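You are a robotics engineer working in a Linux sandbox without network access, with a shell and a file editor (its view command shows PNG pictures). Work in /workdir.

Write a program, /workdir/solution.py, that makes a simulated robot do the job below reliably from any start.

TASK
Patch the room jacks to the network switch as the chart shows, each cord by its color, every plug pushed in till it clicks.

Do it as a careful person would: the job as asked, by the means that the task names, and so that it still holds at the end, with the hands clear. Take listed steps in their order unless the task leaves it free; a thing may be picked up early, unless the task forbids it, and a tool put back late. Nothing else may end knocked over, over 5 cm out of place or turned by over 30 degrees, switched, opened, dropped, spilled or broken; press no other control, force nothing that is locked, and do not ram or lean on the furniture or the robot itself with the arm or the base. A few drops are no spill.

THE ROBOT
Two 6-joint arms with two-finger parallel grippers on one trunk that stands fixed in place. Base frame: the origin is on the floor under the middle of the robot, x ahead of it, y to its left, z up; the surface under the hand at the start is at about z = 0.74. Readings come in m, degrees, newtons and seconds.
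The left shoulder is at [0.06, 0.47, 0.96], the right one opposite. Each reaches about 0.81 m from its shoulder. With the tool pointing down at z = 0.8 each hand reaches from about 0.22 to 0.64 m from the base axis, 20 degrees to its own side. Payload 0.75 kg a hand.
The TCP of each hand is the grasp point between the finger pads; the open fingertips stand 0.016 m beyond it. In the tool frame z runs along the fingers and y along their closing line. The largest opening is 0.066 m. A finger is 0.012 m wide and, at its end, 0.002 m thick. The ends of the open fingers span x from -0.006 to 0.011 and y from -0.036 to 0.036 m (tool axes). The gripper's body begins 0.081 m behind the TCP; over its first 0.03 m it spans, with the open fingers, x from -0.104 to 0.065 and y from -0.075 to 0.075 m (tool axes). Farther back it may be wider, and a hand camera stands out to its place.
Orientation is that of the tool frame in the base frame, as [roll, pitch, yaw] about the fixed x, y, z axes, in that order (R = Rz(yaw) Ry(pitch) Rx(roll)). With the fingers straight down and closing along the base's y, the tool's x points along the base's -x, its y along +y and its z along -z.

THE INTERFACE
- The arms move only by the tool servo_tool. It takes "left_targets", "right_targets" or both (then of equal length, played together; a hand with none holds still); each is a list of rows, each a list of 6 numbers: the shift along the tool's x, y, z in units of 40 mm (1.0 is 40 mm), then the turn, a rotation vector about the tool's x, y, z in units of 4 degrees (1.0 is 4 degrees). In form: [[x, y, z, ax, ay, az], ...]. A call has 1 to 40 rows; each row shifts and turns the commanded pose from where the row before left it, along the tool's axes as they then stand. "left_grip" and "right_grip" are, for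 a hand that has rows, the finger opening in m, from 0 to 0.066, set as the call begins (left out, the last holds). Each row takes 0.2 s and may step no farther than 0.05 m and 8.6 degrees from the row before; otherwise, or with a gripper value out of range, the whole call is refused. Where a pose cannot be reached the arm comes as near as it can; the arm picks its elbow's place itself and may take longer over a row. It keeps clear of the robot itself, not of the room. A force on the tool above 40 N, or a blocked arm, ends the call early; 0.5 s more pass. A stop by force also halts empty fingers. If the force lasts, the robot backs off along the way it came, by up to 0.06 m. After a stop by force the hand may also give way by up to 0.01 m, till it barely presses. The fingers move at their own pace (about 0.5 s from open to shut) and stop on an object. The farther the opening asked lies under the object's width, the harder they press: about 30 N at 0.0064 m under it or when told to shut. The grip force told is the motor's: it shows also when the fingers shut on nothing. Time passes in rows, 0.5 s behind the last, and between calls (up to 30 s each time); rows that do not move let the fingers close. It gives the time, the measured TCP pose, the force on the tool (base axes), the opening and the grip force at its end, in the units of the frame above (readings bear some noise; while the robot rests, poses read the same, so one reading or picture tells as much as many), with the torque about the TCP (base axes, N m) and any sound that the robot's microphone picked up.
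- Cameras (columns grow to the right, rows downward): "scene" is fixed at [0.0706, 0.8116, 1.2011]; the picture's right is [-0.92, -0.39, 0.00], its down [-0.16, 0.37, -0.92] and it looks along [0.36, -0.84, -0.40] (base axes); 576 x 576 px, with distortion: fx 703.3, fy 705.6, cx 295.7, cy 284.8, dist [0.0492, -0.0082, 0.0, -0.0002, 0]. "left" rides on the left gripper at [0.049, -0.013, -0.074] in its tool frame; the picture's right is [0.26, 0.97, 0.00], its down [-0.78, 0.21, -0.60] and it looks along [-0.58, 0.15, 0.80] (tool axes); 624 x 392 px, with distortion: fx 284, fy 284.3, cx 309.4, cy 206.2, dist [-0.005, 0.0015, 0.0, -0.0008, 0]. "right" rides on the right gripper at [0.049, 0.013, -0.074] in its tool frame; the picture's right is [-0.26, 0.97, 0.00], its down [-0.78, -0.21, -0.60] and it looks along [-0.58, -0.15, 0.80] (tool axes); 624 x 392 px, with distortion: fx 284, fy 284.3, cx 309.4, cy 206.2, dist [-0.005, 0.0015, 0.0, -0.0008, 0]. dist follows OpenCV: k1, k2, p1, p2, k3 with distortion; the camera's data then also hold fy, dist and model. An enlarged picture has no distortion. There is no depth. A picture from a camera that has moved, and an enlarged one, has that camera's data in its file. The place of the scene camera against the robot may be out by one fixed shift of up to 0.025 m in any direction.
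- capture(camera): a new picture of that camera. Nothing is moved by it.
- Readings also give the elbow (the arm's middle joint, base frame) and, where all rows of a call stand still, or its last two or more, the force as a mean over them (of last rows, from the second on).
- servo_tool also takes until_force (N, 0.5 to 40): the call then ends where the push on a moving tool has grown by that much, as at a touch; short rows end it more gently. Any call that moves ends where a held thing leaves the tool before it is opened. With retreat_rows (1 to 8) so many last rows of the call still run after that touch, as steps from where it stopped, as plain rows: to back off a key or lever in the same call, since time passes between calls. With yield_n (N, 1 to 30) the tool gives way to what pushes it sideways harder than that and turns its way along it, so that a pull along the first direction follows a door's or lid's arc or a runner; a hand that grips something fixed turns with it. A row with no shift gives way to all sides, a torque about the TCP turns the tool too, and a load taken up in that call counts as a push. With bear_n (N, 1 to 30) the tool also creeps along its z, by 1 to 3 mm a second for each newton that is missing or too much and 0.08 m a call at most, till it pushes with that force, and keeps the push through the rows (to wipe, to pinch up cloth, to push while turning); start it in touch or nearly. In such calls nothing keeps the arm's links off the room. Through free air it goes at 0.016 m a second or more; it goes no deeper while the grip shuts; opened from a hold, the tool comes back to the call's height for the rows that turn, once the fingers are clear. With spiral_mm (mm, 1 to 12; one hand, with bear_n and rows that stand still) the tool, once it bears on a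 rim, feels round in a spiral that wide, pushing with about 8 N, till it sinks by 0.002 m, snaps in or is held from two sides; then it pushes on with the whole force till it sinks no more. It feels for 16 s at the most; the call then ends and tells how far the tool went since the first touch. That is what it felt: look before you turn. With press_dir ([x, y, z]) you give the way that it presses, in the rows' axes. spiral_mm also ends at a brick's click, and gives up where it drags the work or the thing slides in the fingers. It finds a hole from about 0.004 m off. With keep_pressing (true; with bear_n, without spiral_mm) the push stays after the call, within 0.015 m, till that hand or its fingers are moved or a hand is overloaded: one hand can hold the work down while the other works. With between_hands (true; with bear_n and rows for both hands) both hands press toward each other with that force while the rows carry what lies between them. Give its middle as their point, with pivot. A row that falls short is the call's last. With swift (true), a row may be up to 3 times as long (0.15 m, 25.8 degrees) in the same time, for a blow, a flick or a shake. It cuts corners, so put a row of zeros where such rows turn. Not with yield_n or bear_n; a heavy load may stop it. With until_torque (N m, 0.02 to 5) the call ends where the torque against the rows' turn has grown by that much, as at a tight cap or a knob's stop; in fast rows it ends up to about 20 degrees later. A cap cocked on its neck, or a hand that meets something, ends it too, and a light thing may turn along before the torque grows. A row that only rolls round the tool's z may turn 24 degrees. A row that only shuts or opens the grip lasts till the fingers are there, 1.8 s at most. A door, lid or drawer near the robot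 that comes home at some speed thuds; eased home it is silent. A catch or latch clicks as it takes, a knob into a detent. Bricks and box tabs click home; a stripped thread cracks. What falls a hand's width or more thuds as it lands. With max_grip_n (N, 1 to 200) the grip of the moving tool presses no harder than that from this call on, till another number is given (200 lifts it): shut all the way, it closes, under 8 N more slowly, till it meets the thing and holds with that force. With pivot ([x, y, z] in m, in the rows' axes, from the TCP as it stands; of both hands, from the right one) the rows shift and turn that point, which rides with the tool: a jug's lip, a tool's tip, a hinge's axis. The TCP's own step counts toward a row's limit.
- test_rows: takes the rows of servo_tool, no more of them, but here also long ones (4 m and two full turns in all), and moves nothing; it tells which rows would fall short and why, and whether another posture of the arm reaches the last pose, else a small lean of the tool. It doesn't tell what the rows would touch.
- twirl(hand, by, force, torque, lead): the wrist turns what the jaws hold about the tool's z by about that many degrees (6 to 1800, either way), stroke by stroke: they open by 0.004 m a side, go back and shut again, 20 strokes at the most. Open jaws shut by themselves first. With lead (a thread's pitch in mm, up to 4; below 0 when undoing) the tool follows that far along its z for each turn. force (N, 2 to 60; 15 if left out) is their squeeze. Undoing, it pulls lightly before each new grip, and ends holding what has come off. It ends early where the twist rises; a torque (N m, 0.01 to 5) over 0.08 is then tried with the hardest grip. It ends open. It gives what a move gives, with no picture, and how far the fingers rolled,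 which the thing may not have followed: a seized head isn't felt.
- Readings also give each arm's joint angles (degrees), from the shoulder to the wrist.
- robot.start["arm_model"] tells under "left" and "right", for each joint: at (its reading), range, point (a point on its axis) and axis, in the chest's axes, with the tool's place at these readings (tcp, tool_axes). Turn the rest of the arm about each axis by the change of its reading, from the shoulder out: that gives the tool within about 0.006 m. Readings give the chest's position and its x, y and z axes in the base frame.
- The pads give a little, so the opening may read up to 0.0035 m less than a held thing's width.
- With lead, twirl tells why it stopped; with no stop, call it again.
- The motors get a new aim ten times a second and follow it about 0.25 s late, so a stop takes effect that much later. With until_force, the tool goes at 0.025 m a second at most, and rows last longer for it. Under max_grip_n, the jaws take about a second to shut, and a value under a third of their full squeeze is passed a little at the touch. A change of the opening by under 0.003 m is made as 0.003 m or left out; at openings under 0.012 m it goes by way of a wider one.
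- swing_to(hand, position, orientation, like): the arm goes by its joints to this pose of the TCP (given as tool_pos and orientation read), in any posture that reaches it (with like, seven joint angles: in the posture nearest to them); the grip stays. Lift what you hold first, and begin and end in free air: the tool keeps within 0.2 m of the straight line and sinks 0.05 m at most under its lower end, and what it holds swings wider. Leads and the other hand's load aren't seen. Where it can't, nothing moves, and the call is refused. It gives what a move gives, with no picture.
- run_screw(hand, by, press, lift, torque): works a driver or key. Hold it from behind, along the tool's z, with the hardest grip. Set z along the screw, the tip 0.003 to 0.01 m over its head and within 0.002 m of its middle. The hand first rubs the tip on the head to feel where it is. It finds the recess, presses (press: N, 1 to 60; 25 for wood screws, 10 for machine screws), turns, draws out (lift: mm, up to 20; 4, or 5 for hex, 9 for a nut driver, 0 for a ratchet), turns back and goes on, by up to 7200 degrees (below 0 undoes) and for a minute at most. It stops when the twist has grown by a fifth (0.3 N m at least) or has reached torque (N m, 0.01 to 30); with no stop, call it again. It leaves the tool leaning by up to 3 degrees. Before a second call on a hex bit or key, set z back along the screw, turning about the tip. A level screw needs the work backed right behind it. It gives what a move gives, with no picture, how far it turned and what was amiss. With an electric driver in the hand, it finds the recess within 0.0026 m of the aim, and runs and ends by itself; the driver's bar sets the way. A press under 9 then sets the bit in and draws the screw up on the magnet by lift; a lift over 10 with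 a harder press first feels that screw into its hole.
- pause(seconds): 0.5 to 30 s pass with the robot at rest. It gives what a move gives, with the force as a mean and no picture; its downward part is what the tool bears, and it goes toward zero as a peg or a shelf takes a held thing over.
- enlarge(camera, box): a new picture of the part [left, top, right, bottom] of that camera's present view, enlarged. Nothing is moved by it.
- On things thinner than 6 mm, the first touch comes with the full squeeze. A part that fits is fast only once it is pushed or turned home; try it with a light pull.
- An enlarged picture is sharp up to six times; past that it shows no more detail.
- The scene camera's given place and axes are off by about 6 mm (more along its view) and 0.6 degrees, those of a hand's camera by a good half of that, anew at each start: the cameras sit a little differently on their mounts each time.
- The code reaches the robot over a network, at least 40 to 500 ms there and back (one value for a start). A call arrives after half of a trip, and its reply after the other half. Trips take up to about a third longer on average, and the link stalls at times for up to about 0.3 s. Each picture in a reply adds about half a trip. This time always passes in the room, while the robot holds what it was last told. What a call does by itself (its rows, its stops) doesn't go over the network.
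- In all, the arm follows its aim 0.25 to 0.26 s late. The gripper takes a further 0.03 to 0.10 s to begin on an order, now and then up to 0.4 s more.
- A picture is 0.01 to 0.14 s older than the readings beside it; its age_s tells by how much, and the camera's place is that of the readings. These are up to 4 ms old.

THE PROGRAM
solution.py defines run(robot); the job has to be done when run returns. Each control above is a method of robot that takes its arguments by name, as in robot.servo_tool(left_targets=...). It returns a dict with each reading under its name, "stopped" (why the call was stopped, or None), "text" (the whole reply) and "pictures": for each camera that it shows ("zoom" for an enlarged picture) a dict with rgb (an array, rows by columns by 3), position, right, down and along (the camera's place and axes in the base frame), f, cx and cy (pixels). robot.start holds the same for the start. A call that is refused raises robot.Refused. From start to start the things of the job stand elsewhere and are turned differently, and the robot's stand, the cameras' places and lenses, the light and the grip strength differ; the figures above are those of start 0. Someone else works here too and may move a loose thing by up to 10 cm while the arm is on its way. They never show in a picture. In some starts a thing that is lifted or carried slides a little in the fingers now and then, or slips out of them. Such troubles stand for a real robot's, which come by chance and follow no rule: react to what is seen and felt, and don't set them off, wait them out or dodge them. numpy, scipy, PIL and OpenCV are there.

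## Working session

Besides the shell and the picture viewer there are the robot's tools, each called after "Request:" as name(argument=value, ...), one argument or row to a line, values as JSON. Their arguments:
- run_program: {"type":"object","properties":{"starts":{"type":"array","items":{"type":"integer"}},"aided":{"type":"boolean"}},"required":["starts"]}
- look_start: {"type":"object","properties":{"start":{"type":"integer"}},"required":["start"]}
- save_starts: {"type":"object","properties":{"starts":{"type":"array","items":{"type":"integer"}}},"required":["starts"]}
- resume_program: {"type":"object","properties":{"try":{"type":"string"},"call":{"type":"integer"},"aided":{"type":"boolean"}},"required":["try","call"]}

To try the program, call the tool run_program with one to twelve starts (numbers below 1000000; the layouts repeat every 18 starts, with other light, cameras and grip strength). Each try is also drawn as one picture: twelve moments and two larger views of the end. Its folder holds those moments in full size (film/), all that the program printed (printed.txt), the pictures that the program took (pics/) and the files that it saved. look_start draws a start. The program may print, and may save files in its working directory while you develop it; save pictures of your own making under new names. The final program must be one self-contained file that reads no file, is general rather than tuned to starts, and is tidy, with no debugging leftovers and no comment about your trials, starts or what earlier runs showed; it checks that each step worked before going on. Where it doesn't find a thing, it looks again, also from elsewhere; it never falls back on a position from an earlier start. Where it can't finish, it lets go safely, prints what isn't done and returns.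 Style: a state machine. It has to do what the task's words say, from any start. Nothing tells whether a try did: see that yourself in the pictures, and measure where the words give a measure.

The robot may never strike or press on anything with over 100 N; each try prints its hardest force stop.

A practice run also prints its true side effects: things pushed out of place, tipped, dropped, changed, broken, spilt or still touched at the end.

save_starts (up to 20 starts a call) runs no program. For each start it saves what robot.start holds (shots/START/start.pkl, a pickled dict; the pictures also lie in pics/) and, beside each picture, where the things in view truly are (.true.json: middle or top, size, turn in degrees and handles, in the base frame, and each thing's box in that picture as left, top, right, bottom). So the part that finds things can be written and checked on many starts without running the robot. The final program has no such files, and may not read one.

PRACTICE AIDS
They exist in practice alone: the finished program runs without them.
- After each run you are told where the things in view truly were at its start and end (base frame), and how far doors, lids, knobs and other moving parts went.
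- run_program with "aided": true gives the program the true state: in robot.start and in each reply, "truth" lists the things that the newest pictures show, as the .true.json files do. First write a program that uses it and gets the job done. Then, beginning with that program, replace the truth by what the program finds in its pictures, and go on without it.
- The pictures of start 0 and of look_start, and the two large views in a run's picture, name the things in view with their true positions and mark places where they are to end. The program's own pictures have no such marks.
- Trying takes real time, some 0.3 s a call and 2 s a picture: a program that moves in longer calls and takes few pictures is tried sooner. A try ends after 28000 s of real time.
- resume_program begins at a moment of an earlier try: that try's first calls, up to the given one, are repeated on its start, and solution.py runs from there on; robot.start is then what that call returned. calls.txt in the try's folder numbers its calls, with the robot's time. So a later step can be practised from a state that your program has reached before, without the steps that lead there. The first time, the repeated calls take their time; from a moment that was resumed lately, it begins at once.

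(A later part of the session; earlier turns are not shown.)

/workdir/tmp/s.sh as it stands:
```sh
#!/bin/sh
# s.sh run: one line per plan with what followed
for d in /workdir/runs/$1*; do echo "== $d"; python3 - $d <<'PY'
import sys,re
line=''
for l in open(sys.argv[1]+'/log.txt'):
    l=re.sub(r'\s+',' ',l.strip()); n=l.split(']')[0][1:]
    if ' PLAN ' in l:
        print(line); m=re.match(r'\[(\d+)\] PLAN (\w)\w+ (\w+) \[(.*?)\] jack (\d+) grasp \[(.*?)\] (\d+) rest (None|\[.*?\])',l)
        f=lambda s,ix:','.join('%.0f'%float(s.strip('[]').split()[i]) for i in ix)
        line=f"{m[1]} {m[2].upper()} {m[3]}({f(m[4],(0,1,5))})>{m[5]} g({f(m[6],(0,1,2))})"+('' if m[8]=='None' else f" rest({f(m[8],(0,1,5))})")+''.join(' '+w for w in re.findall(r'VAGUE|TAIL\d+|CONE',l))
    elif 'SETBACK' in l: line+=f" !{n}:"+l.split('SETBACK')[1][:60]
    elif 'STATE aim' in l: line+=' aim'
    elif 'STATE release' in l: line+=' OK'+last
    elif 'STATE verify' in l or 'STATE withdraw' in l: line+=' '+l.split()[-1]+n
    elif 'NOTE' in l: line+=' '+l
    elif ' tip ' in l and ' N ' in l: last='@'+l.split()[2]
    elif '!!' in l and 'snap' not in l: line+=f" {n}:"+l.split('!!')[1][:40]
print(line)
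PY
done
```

Request:
run_program(
  starts=[46,47,48,49],
)

```text
start 46: the program ran to its end; ended at 1090 s after 528 calls; force stops 0; side effects: none; picture: runs/030_start46/film.png
truly, at the start (base frame, m): blue patch cord middle [0.239, -0.031, 0.743]; blue plug middle [0.251, 0.093, 0.746], turned -16.0 degrees; blue plug middle [0.297, 0.08, 0.746], turned -16.0 degrees; red patch cord middle [0.406, 0.366, 0.743]; red plug middle [0.393, 0.242, 0.746], turned -175.0 degrees; red plug middle [0.441, 0.246, 0.746], turned -175.0 degrees; green patch cord middle [0.39, 0.014, 0.743]; green plug middle [0.397, 0.138, 0.746], turned -14.0 degrees; green plug middle [0.444, 0.126, 0.746], turned -14.0 degrees; yellow patch cord middle [0.26, 0.299, 0.743]; yellow plug middle [0.276, 0.176, 0.746], turned -162.0 degrees; yellow plug middle [0.321, 0.191, 0.746], turned -162.0 degrees; beige star tile middle [0.37, -0.285, 0.745], turned -89.0 degrees; black border strip middle [0.285, -0.315, 0.747], turned -90.0 degrees; black and red corner tile middle [0.46, -0.285, 0.745], turned -88.0 degrees; plain red tile middle [0.37, -0.37, 0.745], turned -3.0 degrees
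truly, at the end (base frame, m): blue patch cord middle [0.348, 0.181, 0.768]; blue plug middle [0.452, 0.3, 0.79], turned -91.0 degrees; blue plug middle [0.453, 0.07, 0.79], turned -91.0 degrees; red patch cord middle [0.37, 0.138, 0.773]; red plug middle [0.453, 0.269, 0.79], turned -88.0 degrees; red plug middle [0.453, 0.01, 0.79], turned -90.0 degrees; green patch cord middle [0.353, 0.125, 0.766]; green plug middle [0.453, 0.04, 0.79], turned -91.0 degrees; green plug middle [0.453, 0.21, 0.79], turned -89.0 degrees; yellow patch cord middle [0.343, 0.065, 0.77]; yellow plug middle [0.452, -0.05, 0.79], turned -91.0 degrees; yellow plug middle [0.453, 0.15, 0.79], turned -91.0 degrees; chrome sleeve middle [0.31, 0.53, 0.763], turned -90.0 degrees; green tile spacer middle [0.295, -0.428, 0.753], turned -90.0 degrees; green tile spacer middle [0.295, -0.481, 0.753], turned -90.0 degrees; plain red tile middle [0.37, -0.37, 0.745], turned -3.0 degrees
All plugs are in.

start 47: the program ran to its end; ended at 2363 s after 1137 calls; force stops 2, the hardest at 42 N; side effects: none; picture: runs/030_start47/film.png
truly, at the start (base frame, m): blue patch cord middle [0.314, -0.035, 0.743]; blue plug middle [0.324, 0.089, 0.746], turned -16.0 degrees; blue plug middle [0.37, 0.076, 0.746], turned -16.0 degrees; red patch cord middle [0.44, 0.35, 0.743]; red plug middle [0.441, 0.228, 0.746], turned -174.0 degrees; red plug middle [0.488, 0.233, 0.746], turned -174.0 degrees; green patch cord middle [0.414, -0.062, 0.743]; green plug middle [0.422, 0.062, 0.746], turned -15.0 degrees; green plug middle [0.469, 0.05, 0.746], turned -15.0 degrees; yellow patch cord middle [0.429, 0.45, 0.743]; yellow plug middle [0.431, 0.326, 0.746], turned -168.0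 degrees; yellow plug middle [0.478, 0.336, 0.746], turned -168.0 degrees; beige star tile middle [0.42, -0.235, 0.745], turned -89.0 degrees; black border strip middle [0.335, -0.265, 0.747], turned -90.0 degrees; black and red corner tile middle [0.51, -0.235, 0.745], turned -88.0 degrees; chrome sleeve middle [0.36, 0.58, 0.763], turned -90.0 degrees
truly, at the end (base frame, m): blue patch cord middle [0.398, 0.23, 0.766]; blue plug middle [0.503, 0.349, 0.79], turned -88.0 degrees; blue plug middle [0.503, 0.121, 0.79], turned -92.0 degrees; red patch cord middle [0.414, 0.189, 0.771]; red plug middle [0.502, 0.319, 0.79], turned -88.0 degrees; red plug middle [0.503, 0.061, 0.79], turned -92.0 degrees; green patch cord middle [0.403, 0.174, 0.769]; green plug middle [0.503, 0.091, 0.79], turned -92.0 degrees; green plug middle [0.503, 0.259, 0.79], turned -88.0 degrees; yellow patch cord middle [0.379, 0.193, 0.766]; yellow plug middle [0.41, 0.115, 0.758], turned -150.0 degrees; yellow plug middle [0.502, 0.199, 0.79], turned -87.0 degrees; green tile spacer middle [0.345, -0.431, 0.753], turned -90.0 degrees; green tile spacer middle [0.345, -0.378, 0.753], turned -90.0 degrees; chrome sleeve middle [0.36, 0.58, 0.763], turned -90.0 degrees; plain red tile middle [0.42, -0.32, 0.745], turned -3.0 degrees
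Not done: yellow in jack 11 from the left

start 48: the program ran to its end; ended at 1165 s after 594 calls; force stops 1, the hardest at 40 N; side effects: none; picture: runs/030_start48/film.png
truly, at the start (base frame, m): blue patch cord middle [0.259, -0.094, 0.743]; blue plug middle [0.223, 0.025, 0.746], turned 6.0 degrees; blue plug middle [0.271, 0.03, 0.746], turned 6.0 degrees; red patch cord middle [0.383, 0.366, 0.743]; red plug middle [0.346, 0.249, 0.746], turned 170.0 degrees; red plug middle [0.393, 0.24, 0.746], turned 170.0 degrees; green patch cord middle [0.357, 0.018, 0.743]; green plug middle [0.346, 0.142, 0.746], turned -6.0 degrees; green plug middle [0.393, 0.137, 0.746], turned -6.0 degrees; yellow patch cord middle [0.293, 0.325, 0.743]; yellow plug middle [0.243, 0.21, 0.746], turned 167.0 degrees; yellow plug middle [0.29, 0.2, 0.746], turned 167.0 degrees; beige star tile middle [0.32, -0.235, 0.745], turned -89.0 degrees; black and red corner tile middle [0.41, -0.235, 0.745], turned -88.0 degrees; black border strip middle [0.235, -0.265, 0.747], turned -90.0 degrees; plain red tile middle [0.5, -0.235, 0.745], turned -2.0 degrees
truly, at the end (base frame, m): blue patch cord middle [0.299, 0.223, 0.768]; blue plug middle [0.403, 0.35, 0.79], turned -90.0 degrees; blue plug middle [0.403, 0.12, 0.79], turned -91.0 degrees; red patch cord middle [0.32, 0.191, 0.783]; red plug middle [0.403, 0.319, 0.79], turned -88.0 degrees; red plug middle [0.403, 0.061, 0.79], turned -92.0 degrees; green patch cord middle [0.303, 0.174, 0.769]; green plug middle [0.403, 0.09, 0.79], turned -91.0 degrees; green plug middle [0.403, 0.26, 0.79], turned -89.0 degrees; yellow patch cord middle [0.293, 0.109, 0.769]; yellow plug middle [0.403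, 0.0, 0.79], turned -91.0 degrees; yellow plug middle [0.403, 0.2, 0.79], turned -90.0 degrees; green tile spacer middle [0.245, -0.431, 0.753], turned -90.0 degrees; green tile spacer middle [0.245, -0.378, 0.753], turned -90.0 degrees; chrome sleeve middle [0.26, 0.58, 0.763], turned -90.0 degrees; plain red tile middle [0.32, -0.32, 0.745], turned -3.0 degrees
All plugs are in.

start 49: the program ran to its end; ended at 866 s after 479 calls; force stops 0; side effects: none; picture: runs/030_start49/film.png
truly, at the start (base frame, m): blue patch cord middle [0.26, -0.199, 0.743]; blue plug middle [0.239, -0.076, 0.746], turned -1.0 degrees; blue plug middle [0.287, -0.077, 0.746], turned -1.0 degrees; red patch cord middle [0.436, 0.196, 0.743]; red plug middle [0.381, 0.084, 0.746], turned 165.0 degrees; red plug middle [0.427, 0.072, 0.746], turned 165.0 degrees; green patch cord middle [0.447, -0.266, 0.743]; green plug middle [0.359, -0.177, 0.746], turned 33.0 degrees; green plug middle [0.399, -0.151, 0.746], turned 33.0 degrees; yellow patch cord middle [0.343, 0.086, 0.743]; yellow plug middle [0.319, -0.034, 0.746], turned 176.0 degrees; yellow plug middle [0.367, -0.037, 0.746], turned 176.0 degrees; beige star tile middle [0.37, -0.435, 0.745], turned -89.0 degrees; black and red corner tile middle [0.46, -0.435, 0.745], turned -88.0 degrees; black border strip middle [0.285, -0.465, 0.747], turned -90.0 degrees; chrome sleeve middle [0.31, 0.38, 0.763], turned -90.0 degrees
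truly, at the end (base frame, m): blue patch cord middle [0.348, 0.031, 0.767]; blue plug middle [0.453, 0.15, 0.79], turned -90.0 degrees; blue plug middle [0.453, -0.08, 0.79], turned -90.0 degrees; red patch cord middle [0.37, -0.009, 0.773]; red plug middle [0.453, 0.119, 0.79], turned -88.0 degrees; red plug middle [0.453, -0.14, 0.79], turned -92.0 degrees; green patch cord middle [0.342, -0.046, 0.765]; green plug middle [0.453, 0.059, 0.79], turned -88.0 degrees; green plug middle [0.453, -0.11, 0.79], turned -89.0 degrees; yellow patch cord middle [0.344, -0.084, 0.767]; yellow plug middle [0.452, -0.199, 0.79], turned -93.0 degrees; yellow plug middle [0.453, 0.0, 0.79], turned -90.0 degrees; worn brown cartridge middle [0.328, 0.46, 0.783], turned -90.0 degrees; chrome sleeve middle [0.31, 0.38, 0.763], turned -90.0 degrees; black border strip middle [0.285, -0.465, 0.747], turned -90.0 degrees; beige star tile middle [0.37, -0.435, 0.745], turned -89.0 degrees
All plugs are in.
```

```bash
cd /workdir; cp -r src old/src_030; tmp/s.sh 030 | cut -c1-190
```

```text
== /workdir/runs/030_start46

53 L green(-20,13,76)>7 g(-32,0,180) rest(-115,-20,76) CONE
78 L green(-73,-14,75)>7 g(-0,-25,0) aim OK@16
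114 L green(-105,19,90)>3 g(-0,-25,0) aim OK@16
149 L red(-25,109,-85)>1 g(32,0,0) rest(-115,140,-85) CONE
174 L red(-72,119,-85)>1 g(8,-25,0) aim OK@12
209 L red(-112,48,-91)>8 g(-0,-38,0) !226: find_jack the hand has no room at the jack
244 L red(-109,-67,-71)>8 g(-0,-25,0) !258: carry the hand has no room at the jack
274 L red(-111,-114,-78)>8 g(-0,-25,0) aim !293: aim the hand has no room at the jack
311 L red(-130,-116,-81)>8 g(-0,-38,0) !331: find_jack another cord is caught in the fingers
349 L red(-125,-97,-74)>8 g(-0,-18,0) aim OK@16
384 L yellow(-140,55,-71)>5 g(-0,-38,0) aim OK@16
424 L blue(-163,-35,73)>6 g(-0,-25,0) aim OK@12
461 L yellow(-192,-72,-86)>10 g(-0,-38,0) aim OK@12
495 L blue(-226,22,101)>0 g(8,-18,0) aim OK@12 verify522 withdraw527
== /workdir/runs/030_start47

52 R green(-45,-112,76)>7 g(-13,-34,0) rest(-145,-40,76)
86 L green(-78,-101,19)>7 g(-0,-25,0) aim OK@16
123 L red(-27,46,-82)>1 g(24,0,0) rest(-115,100,-82) CONE
149 L red(-88,92,-85)>1 g(-0,-18,0) aim OK@12
186 L red(-91,33,-84)>8 g(-0,-38,0) aim OK@16
223 L green(-111,18,88)>3 g(-0,-25,0)
226 L green(-111,18,88)>3 g(-0,-38,0)
228 L yellow(-36,148,-78)>5 g(16,-38,-0) aim OK@20
267 L yellow(-53,132,51)>10 g(-0,-38,0)
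270 L yellow(-53,132,51)>10 g(-0,-25,0)
273 L yellow(-53,132,51)>10 g(-16,-32,-0)
276 L yellow(-53,132,51)>10 g(-15,0,0) rest(-145,-40,76) CONE
279 L yellow(-53,132,51)>10 g(-0,-38,0)
282 L yellow(-53,132,51)>10 g(-15,0,180) rest(-145,-40,76) CONE
285 L yellow(-53,132,51)>10 g(-0,0,2) rest(-145,-40,76) TAIL96
289 L green(-110,25,86)>3 g(-0,0,3) rest(-130,100,86) TAIL73
292 L yellow(-53,132,51)>10 g(-0,0,0) rest(-145,-40,76) CONE
295 R green(-110,25,86)>3 g(-6,-24,-14) rest(-130,80,61) TAIL155 !298: peek the plug is not where it was
305 L green(-110,19,86)>3 g(-0,0,0) rest(-130,-20,86) CONE
309 L green(-110,19,86)>3 g(-16,-18,0)
312 L green(-110,19,86)>3 g(-0,0,180) rest(-130,-20,86) CONE
315 L yellow(-53,131,51)>10 g(-0,0,2) rest(-145,-40,76) TAIL48
318 L blue(-142,-83,74)>6 g(-0,-25,0)
321 R green(-110,19,86)>3 g(-6,-24,-15) rest(-130,-20,86) TAIL132 !334: take the fingers don't hold the plug
343 L green(-110,20,86)>3 g(-0,-25,0)
347 L yellow(-53,132,51)>10 g(-0,-25,0) !361: carry another cord is caught in the fingers
376 L yellow(-65,114,65)>10 g(-0,-38,0)
379 L yellow(-65,114,65)>10 g(-16,-32,-0)
382 L yellow(-65,114,65)>10 g(-0,0,0) rest(-130,-40,65) CONE
385 L yellow(-65,114,65)>10 g(-0,-25,0)
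388 L yellow(-65,114,65)>10 g(-0,0,180) rest(-130,-40,65) CONE 405: ['heard: thud']
425 L yellow(-144,-37,-135)>10 g(-0,-32,0) !428: peek the plug is not where it was
455 L green(-88,15,78)>3 g(-0,-32,0)
459 L green(-88,15,78)>3 g(-0,-18,0)
462 L green(-88,15,78)>3 g(-0,0,0) rest(-130,80,78) CONE
465 R green(-88,15,78)>3 g(-9,-23,-23) rest(-130,80,78) TAIL156 !478: take the fingers don't hold the plug
489 L green(-89,12,81)>3 g(-16,-32,-0)
493 L green(-89,12,81)>3 g(-0,0,180) rest(-115,100,81) CONE
496 R green(-89,12,81)>3 g(-5,-25,-12) rest(-175,40,81) TAIL132 !509: take the fingers don't hold the plug
520 L green(-82,18,79)>3 g(-16,-18,0)
524 R green(-82,18,79)>3 g(-5,-24,-13) rest(-160,80,79) TAIL156 !537: take the fingers don't hold the plug
548 L green(-87,14,81)>3 g(-15,0,0) rest(-115,100,81) CONE
552 L green(-87,14,81)>3 g(-0,-32,0)
555 R green(-87,14,81)>3 g(-9,-23,-22) rest(-145,100,81) TAIL166 !568: take the fingers don't hold the plug
579 L green(-85,13,80)>3 g(-15,0,180) rest(-115,100,80) CONE
583 L blue(-136,-92,67)>6 g(-16,-25,-0) aim OK@12
622 R green(-86,9,78)>3 g(-6,-24,-14) rest(-130,80,78) TAIL168 !625: peek the plug is not where it was
635 L green(-86,8,78)>3 g(-0,-18,0) aim OK@20
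684 L blue(-191,64,89)>0 g(-0,-18,0) aim OK@16
732 L yellow(3,26,-0)>10 g(-0,0,16) rest(-115,160,50) VAGUE TAIL165
736 L yellow(3,26,-0)>10 g(-6,19,17) rest(-115,160,50) VAGUE TAIL165
739 L yellow(3,26,-0)>10 g(-0,0,-164) rest(-115,160,50) VAGUE TAIL165
743 L yellow(3,26,-0)>10 g(15,4,15) rest(-115,160,50) VAGUE TAIL165
746 L yellow(3,26,-0)>10 g(7,-24,18) rest(-115,180,50) VAGUE TAIL165
749 L yellow(3,26,-0)>10 g(-15,-4,15) rest(-100,120,50) VAGUE TAIL165
752 L yellow(3,26,-0)>10 g(6,-19,-163) rest(-115,160,50) VAGUE TAIL165
755 L yellow(3,26,-0)>10 g(10,24,17) rest(-115,160,50) VAGUE TAIL165
758 L yellow(3,26,-0)>10 g(-7,24,-162) rest(-115,160,50) VAGUE TAIL165
761 L yellow(3,26,-0)>10 g(15,4,-165) rest(-115,160,50) VAGUE TAIL165
764 L yellow(3,26,-0)>10 g(-15,-4,-165) rest(-100,120,50) VAGUE TAIL165
767 L yellow(3,26,-0)>10 g(22,-20,16) rest(-115,160,50) VAGUE TAIL165 !769: peek the plug is not where it was
786 L yellow(-176,41,-153)>10 g(-0,0,-43) rest(-160,-60,-153) VAGUE TAIL47
814 L yellow(-54,-38,11)>10 g(-0,0,-59) rest(-115,-140,11) TAIL115
817 L yellow(-54,-38,11)>10 g(17,10,-60) rest(-115,-140,11) TAIL115
820 L yellow(-54,-38,11)>10 g(9,-14,-57) rest(-115,-140,11) TAIL115
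823 L yellow(-54,-38,11)>10 g(-9,14,-57) rest(-115,-140,11) TAIL115 !825: peek the plug is not where it was
832 L yellow(-62,-36,1)>10 g(25,0,0) rest(-115,-160,1) CONE
835 L yellow(-62,-36,1)>10 g(25,0,0) rest(-115,-160,1) CONE
838 L yellow(-62,-36,1)>10 g(-0,0,-56) rest(-115,-140,1) TAIL131 !840: peek the plug is not where it was
847 L yellow(-58,-36,2)>10 g(25,0,0) rest(-115,-160,2) CONE
850 L yellow(-58,-36,2)>10 g(10,-13,-52) rest(-115,-160,2) TAIL107 864: ['stopped in row 11 (left hand): the fo !864: lay_down the left arm's move was cut short
876 L yellow(-74,-12,26)>10 g(-0,0,-44) rest(-115,-140,1) TAIL126
900 L yellow(-86,-5,31)>10 g(25,0,0) rest(-115,-160,6) CONE
903 L yellow(-86,-5,31)>10 g(-0,0,-37) rest(-115,-120,6) TAIL115 915: ['stopped in row 1 (left hand): the for
930 L yellow(-90,-54,-27)>10 g(36,-38,-0) !932: peek the plug is not where it was
941 L yellow(-102,-45,-34)>10 g(25,0,0) rest(-115,-160,-9) CONE
944 L yellow(-102,-45,-34)>10 g(36,-25,0)
946 L yellow(-85,-41,-34)>10 g(-0,0,26) rest(-115,-100,-84) TAIL141
970 L yellow(-101,-58,-60)>10 g(-0,0,-45) rest(-115,-120,-85) TAIL106 !972: peek the plug is not where it was
979 L yellow(-98,-60,-66)>10 g(40,0,0) rest(-115,-160,-16) CONE
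982 L yellow(-98,-60,-66)>10 g(-0,0,-24) rest(-115,-200,-66) TAIL107 !994: take the fingers don't hold the plug
1003 L yellow(-98,-60,-66)>10 g(25,0,0) rest(-115,-200,-16) CONE
1005 L yellow(-102,-59,-60)>10 g(-0,0,9) rest(-115,-120,-85) TAIL119
1042 L yellow(-113,-54,-66)>10 g(-8,-32,-0) !1045: peek the plug is not where it was
1053 L yellow(-104,-50,-53)>10 g(-0,0,-2) rest(-115,-100,-78) TAIL116
1079 L yellow(-108,-56,-50)>10 g(40,0,0) rest(-130,-100,-25) CONE
1105 L yellow(-89,-69,-54)>10 g(25,0,0) rest(-175,-80,-80) CONE
1107 L yellow(-94,-66,-54)>10 g(16,-25,0)
1109 L yellow(-94,-70,-50)>10 g(-0,0,-33) rest(-115,-100,-75) TAIL145
1112 L yellow(-94,-70,-50)>10 g(-25,0,0) rest(-115,-100,-75) CONE !1114: peek the plug is not where it was withdraw1136
== /workdir/runs/030_start48

54 L green(-23,-26,84)>7 g(-24,0,180) rest(-100,-60,84) CONE
79 L green(-70,-49,85)>7 g(-8,-25,0) aim OK@16
115 L red(-28,54,-100)>1 g(-3,-25,-7) rest(-130,120,-100) TAIL168 126: ['stopped in row 3 (left hand): the for !126: take the fingers came down on something
136 L yellow(-127,14,-103)>5 g(-0,-25,0) aim OK@16
173 L blue(-147,-131,96)>6 g(-0,-18,0) aim OK@16
217 L red(-28,54,-100)>1 g(32,0,0) rest(-85,100,-75) CONE
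255 L red(-71,74,-99)>1 g(8,-18,0) aim OK@16
301 L red(-75,32,-72)>8 g(-0,-32,0) aim OK@12
346 L green(-138,6,108)>3 g(8,-25,0)
350 L green(-138,6,108)>3 g(22,-18,-0)
353 L green(-138,6,108)>3 g(-0,0,0) rest(-115,140,83) CONE
385 L green(-114,138,76)>3 g(-0,0,0) rest(-130,160,76) CONE
418 L green(-127,152,77)>3 g(-0,-32,0) aim OK@12
461 L yellow(-159,-94,-74)>10 g(-8,-18,0) aim OK@12
503 R blue(-241,-104,144)>0 g(-2,-25,-4) rest(-145,-40,94) VAGUE TAIL48 514: ["right hand out of reach, approached a
527 L blue(-156,29,82)>0 g(-0,-18,0)
531 L blue(-156,29,82)>0 g(8,-38,0) !545: carry the hand has no room at the jack
558 L blue(-141,95,75)>0 g(-0,-18,0) aim OK@16 verify586 withdraw593
== /workdir/runs/030_start49

43 L red(-43,84,-106)>1 g(22,-18,-0)
47 R green(-73,-116,123)>7 g(-16,-18,0) aim OK@12
83 L green(-28,-44,10)>3 g(-22,-25,-0) aim OK@12
122 L yellow(-100,-23,-95)>5 g(-0,-38,0) aim OK@16
159 R yellow(-115,-83,-59)>10 g(-0,-25,0) aim OK@12
194 L red(-42,84,-106)>1 g(32,0,0) rest(-115,120,-106) CONE
219 L red(-86,98,-105)>1 g(8,-18,0) aim OK@16
256 L red(-110,37,-93)>8 g(-0,-18,0) rest(-130,-60,-93)
282 R red(-126,-57,-89)>8 g(-0,-18,0) !299: find_jack the plug sits badly in the fingers
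316 R red(-129,-76,-76)>8 g(-0,-32,0) aim OK@16
351 R blue(-176,-41,90)>6 g(-0,-25,0)
354 R blue(-176,-41,90)>6 g(-0,-38,0) !366: take the fingers don't hold the plug
376 R blue(-162,-9,86)>6 g(-0,-18,0) aim OK@16
412 R blue(-259,13,111)>0 g(13,-18,0) rest(-175,80,86)
437 L blue(-172,82,84)>0 g(-0,-18,0) aim OK@16 verify466 withdraw478
```

```bash
cd /workdir; ls; wc -l src/*; cat build.sh; cat src/10_geometry*
```

```text
build.sh
dev
old
pics
runs
shots
solution.py
src
start0
tmp
   157 src/10_geometry.py
   780 src/20_view.py
   270 src/30_arm.py
   387 src/40_plan.py
   587 src/50_job.py
  2181 total
#!/bin/sh
# build.sh [footer]: with a footer a logging build, without one the final program
cd /workdir; cat dev/header.py src/*.py > dev/main.py
if [ -n "$1" ]; then cat dev/main.py $1 > solution.py; else cat src/*.py | grep -v '#D$' > solution.py; fi
import copy
import itertools
from collections import namedtuple

import cv2
import numpy as np
from scipy.ndimage import gaussian_filter1d
from scipy.spatial.transform import Rotation

MM = 0.001
DEG = np.pi / 180
TABLE_Z = 0.74
COLOURS = ("blue", "red", "green", "yellow")

# Panel frame: origin on the front faces, midway along the row of jacks; x into the jacks, z up.
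ROOM_JACKS = 175 * MM - 30 * MM * np.arange(6)
SWITCH_JACKS = -55 * MM - 30 * MM * np.arange(5)
JACK_Y = np.concatenate([ROOM_JACKS, SWITCH_JACKS])
JACK_HALF = np.array([6.5, 4.53]) * MM
JACK_Z = TABLE_Z + 50 * MM
ALL_JACKS = range(len(JACK_Y))
BOX_BOTTOM, BOX_TOP, BOX_DEPTH, BOX_MARGIN = -30.3 * MM, 39.5 * MM, 75 * MM, 23 * MM
PLATE = np.array([[-10 * MM, -210 * MM, TABLE_Z - JACK_Z], [85 * MM, 210 * MM, BOX_BOTTOM]])
SEATED_DEPTH = 11.8 * MM

# Plug frame: origin where the nose meets the boot; x toward the tip, z toward the contacts.
NOSE = np.array([[0, -6.02, -4.23], [13.17, 6.02, 4.23]]) * MM
BOOT = np.array([[-23.8, -7.0, -6.38], [0, 7.0, 6.38]]) * MM
CONE = np.array([[-36.4, -4.2, -4.2], [-23.8, 4.2, 4.2]]) * MM
CONE_RADII, CORD_RADIUS = np.array([2.87, 4.76]) * MM, 2.3 * MM
NOSE_ROUNDING, BOOT_ROUNDING = 0.54 * MM, 1.96 * MM
CONTACT_X, CONTACT_Y = np.array([8.92, 12.76]) * MM, np.linspace(-3.54, 3.54, 8) * MM

PLUG_BODY = np.array([[CONE[0, 0], *BOOT[0, 1:]], [NOSE[1, 0], *BOOT[1, 1:]]])
LYING_Z = TABLE_Z + BOOT[1, 2]
CORD_LENGTH, CORD_SPAN = 0.485, 0.31

# A finger in tool axes, y counted outward from its pad.
TIP_FRONT = np.array([0, -0.1, 16]) * MM
TIP_BACK = np.array([9.6, -0.1, 16]) * MM
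BETWEEN_TIPS = (TIP_FRONT + TIP_BACK) / 2 * [1, 0, 1]
FINGER_RIDGE = np.array([-16, 4.4, -30]) * MM
FINGER_ROOT = np.array([-20, 6, -48]) * MM
FINGER_PARTS = (
    np.array([[0, -0.1, 16], [9.8, -0.1, 16], [10.2, 2.5, 16], [0, 2.5, 16], [-16, 4.4, -30],
              [20, 5.4, -30], [21, 24, -28], [-16, 24, -28]]) * MM,
    np.array([[-16, 4.4, -30], [20, 5.4, -30], [21, 33, -24], [-16, 33, -24], [-20, 6, -62],
              [20, 8.4, -62], [20, 52, -62], [-20, 52, -62], [20, 46, -34], [-20, 46, -34]]) * MM,
)


# ---------------------------------------------------------------- frames

def frame(position=(0, 0, 0), roll=0.0, pitch=0.0, yaw=0.0):
    """A 4 x 4 pose from a position and fixed-axis angles in degrees."""
    pose = np.eye(4)
    pose[:3, :3] = Rotation.from_euler("xyz", [roll, pitch, yaw], degrees=True).as_matrix()
    pose[:3, 3] = position
    return pose


def from_vector(vector):
    pose = np.eye(4)
    pose[:3, :3] = Rotation.from_rotvec(vector[3:]).as_matrix()
    pose[:3, 3] = vector[:3]
    return pose


def to_vector(pose):
    return np.concatenate([pose[:3, 3], Rotation.from_matrix(pose[:3, :3]).as_rotvec()])


def inverse(pose):
    result = np.eye(4)
    result[:3, :3] = pose[:3, :3].T
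    result[:3, 3] = -pose[:3, :3].T @ pose[:3, 3]
    return result


def apply(pose, points):
    return np.asarray(points) @ pose[:3, :3].T + pose[:3, 3]


def shifted(pose, shift):
    result = pose.copy()
    result[:3, 3] += shift
    return result


def unit(vectors):
    return vectors / (np.linalg.norm(vectors, axis=-1, keepdims=True) + 1e-12)


def heading(pose):
    return np.arctan2(pose[1, 0], pose[0, 0]) / DEG


def roll_of(pose):
    return np.arctan2(pose[2, 1], pose[2, 2]) / DEG


def wrap(degrees):
    return (degrees + 180) % 360 - 180


def ramp(values, low, high):
    return np.clip((values - low) / (high - low), 0, 1)


def grid(*axes):
    return np.stack(np.meshgrid(*axes, indexing="ij"), -1).reshape(-1, len(axes))


def corners(box):
    return grid(*np.asarray(box).T)


def slopes(function, place):
    """The function's derivatives by each coordinate of the place, one a row."""
    here = function(place)
    return np.array([(function(place + 1e-5 * axis) - here) / 1e-5 for axis in np.eye(len(place))])


def spread(shift_mm, turn_degrees):
    """Standard deviations of a pose: three shifts, then three turns."""
    return np.concatenate([np.ones(3) * shift_mm * MM, np.ones(3) * turn_degrees * DEG])


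def behind_box(eye, points, box):
    """Which points the box hides from the eye."""
    sight = points - eye + 1e-12
    near, far = (box[0] - eye) / sight, (box[1] - eye) / sight
    enter, leave = np.minimum(near, far).max(-1), np.maximum(near, far).min(-1)
    return (enter < leave) & (enter < 0.997) & (leave > 0)


def distance_to_box(points, box):
    """Each point's distance from the box; below 0 inside of it."""
    beyond = abs(points - box.mean(0)) - (box[1] - box[0]) / 2
    return np.linalg.norm(np.maximum(beyond, 0), axis=-1) + np.minimum(beyond.max(-1), 0)


def distance(first, second):
    return np.linalg.norm(first[:3, 3] - second[:3, 3])


def camera_pose(picture):
    u, _, v = np.linalg.svd(np.column_stack([picture["right"], picture["down"], picture["along"]]))
    pose = np.eye(4)
    pose[:3, :3], pose[:3, 3] = u @ v, picture["position"]
    return pose


def finger_points(points, side, opening):
    return (points + [0, opening / 2, 0]) * [1, side, 1]
```

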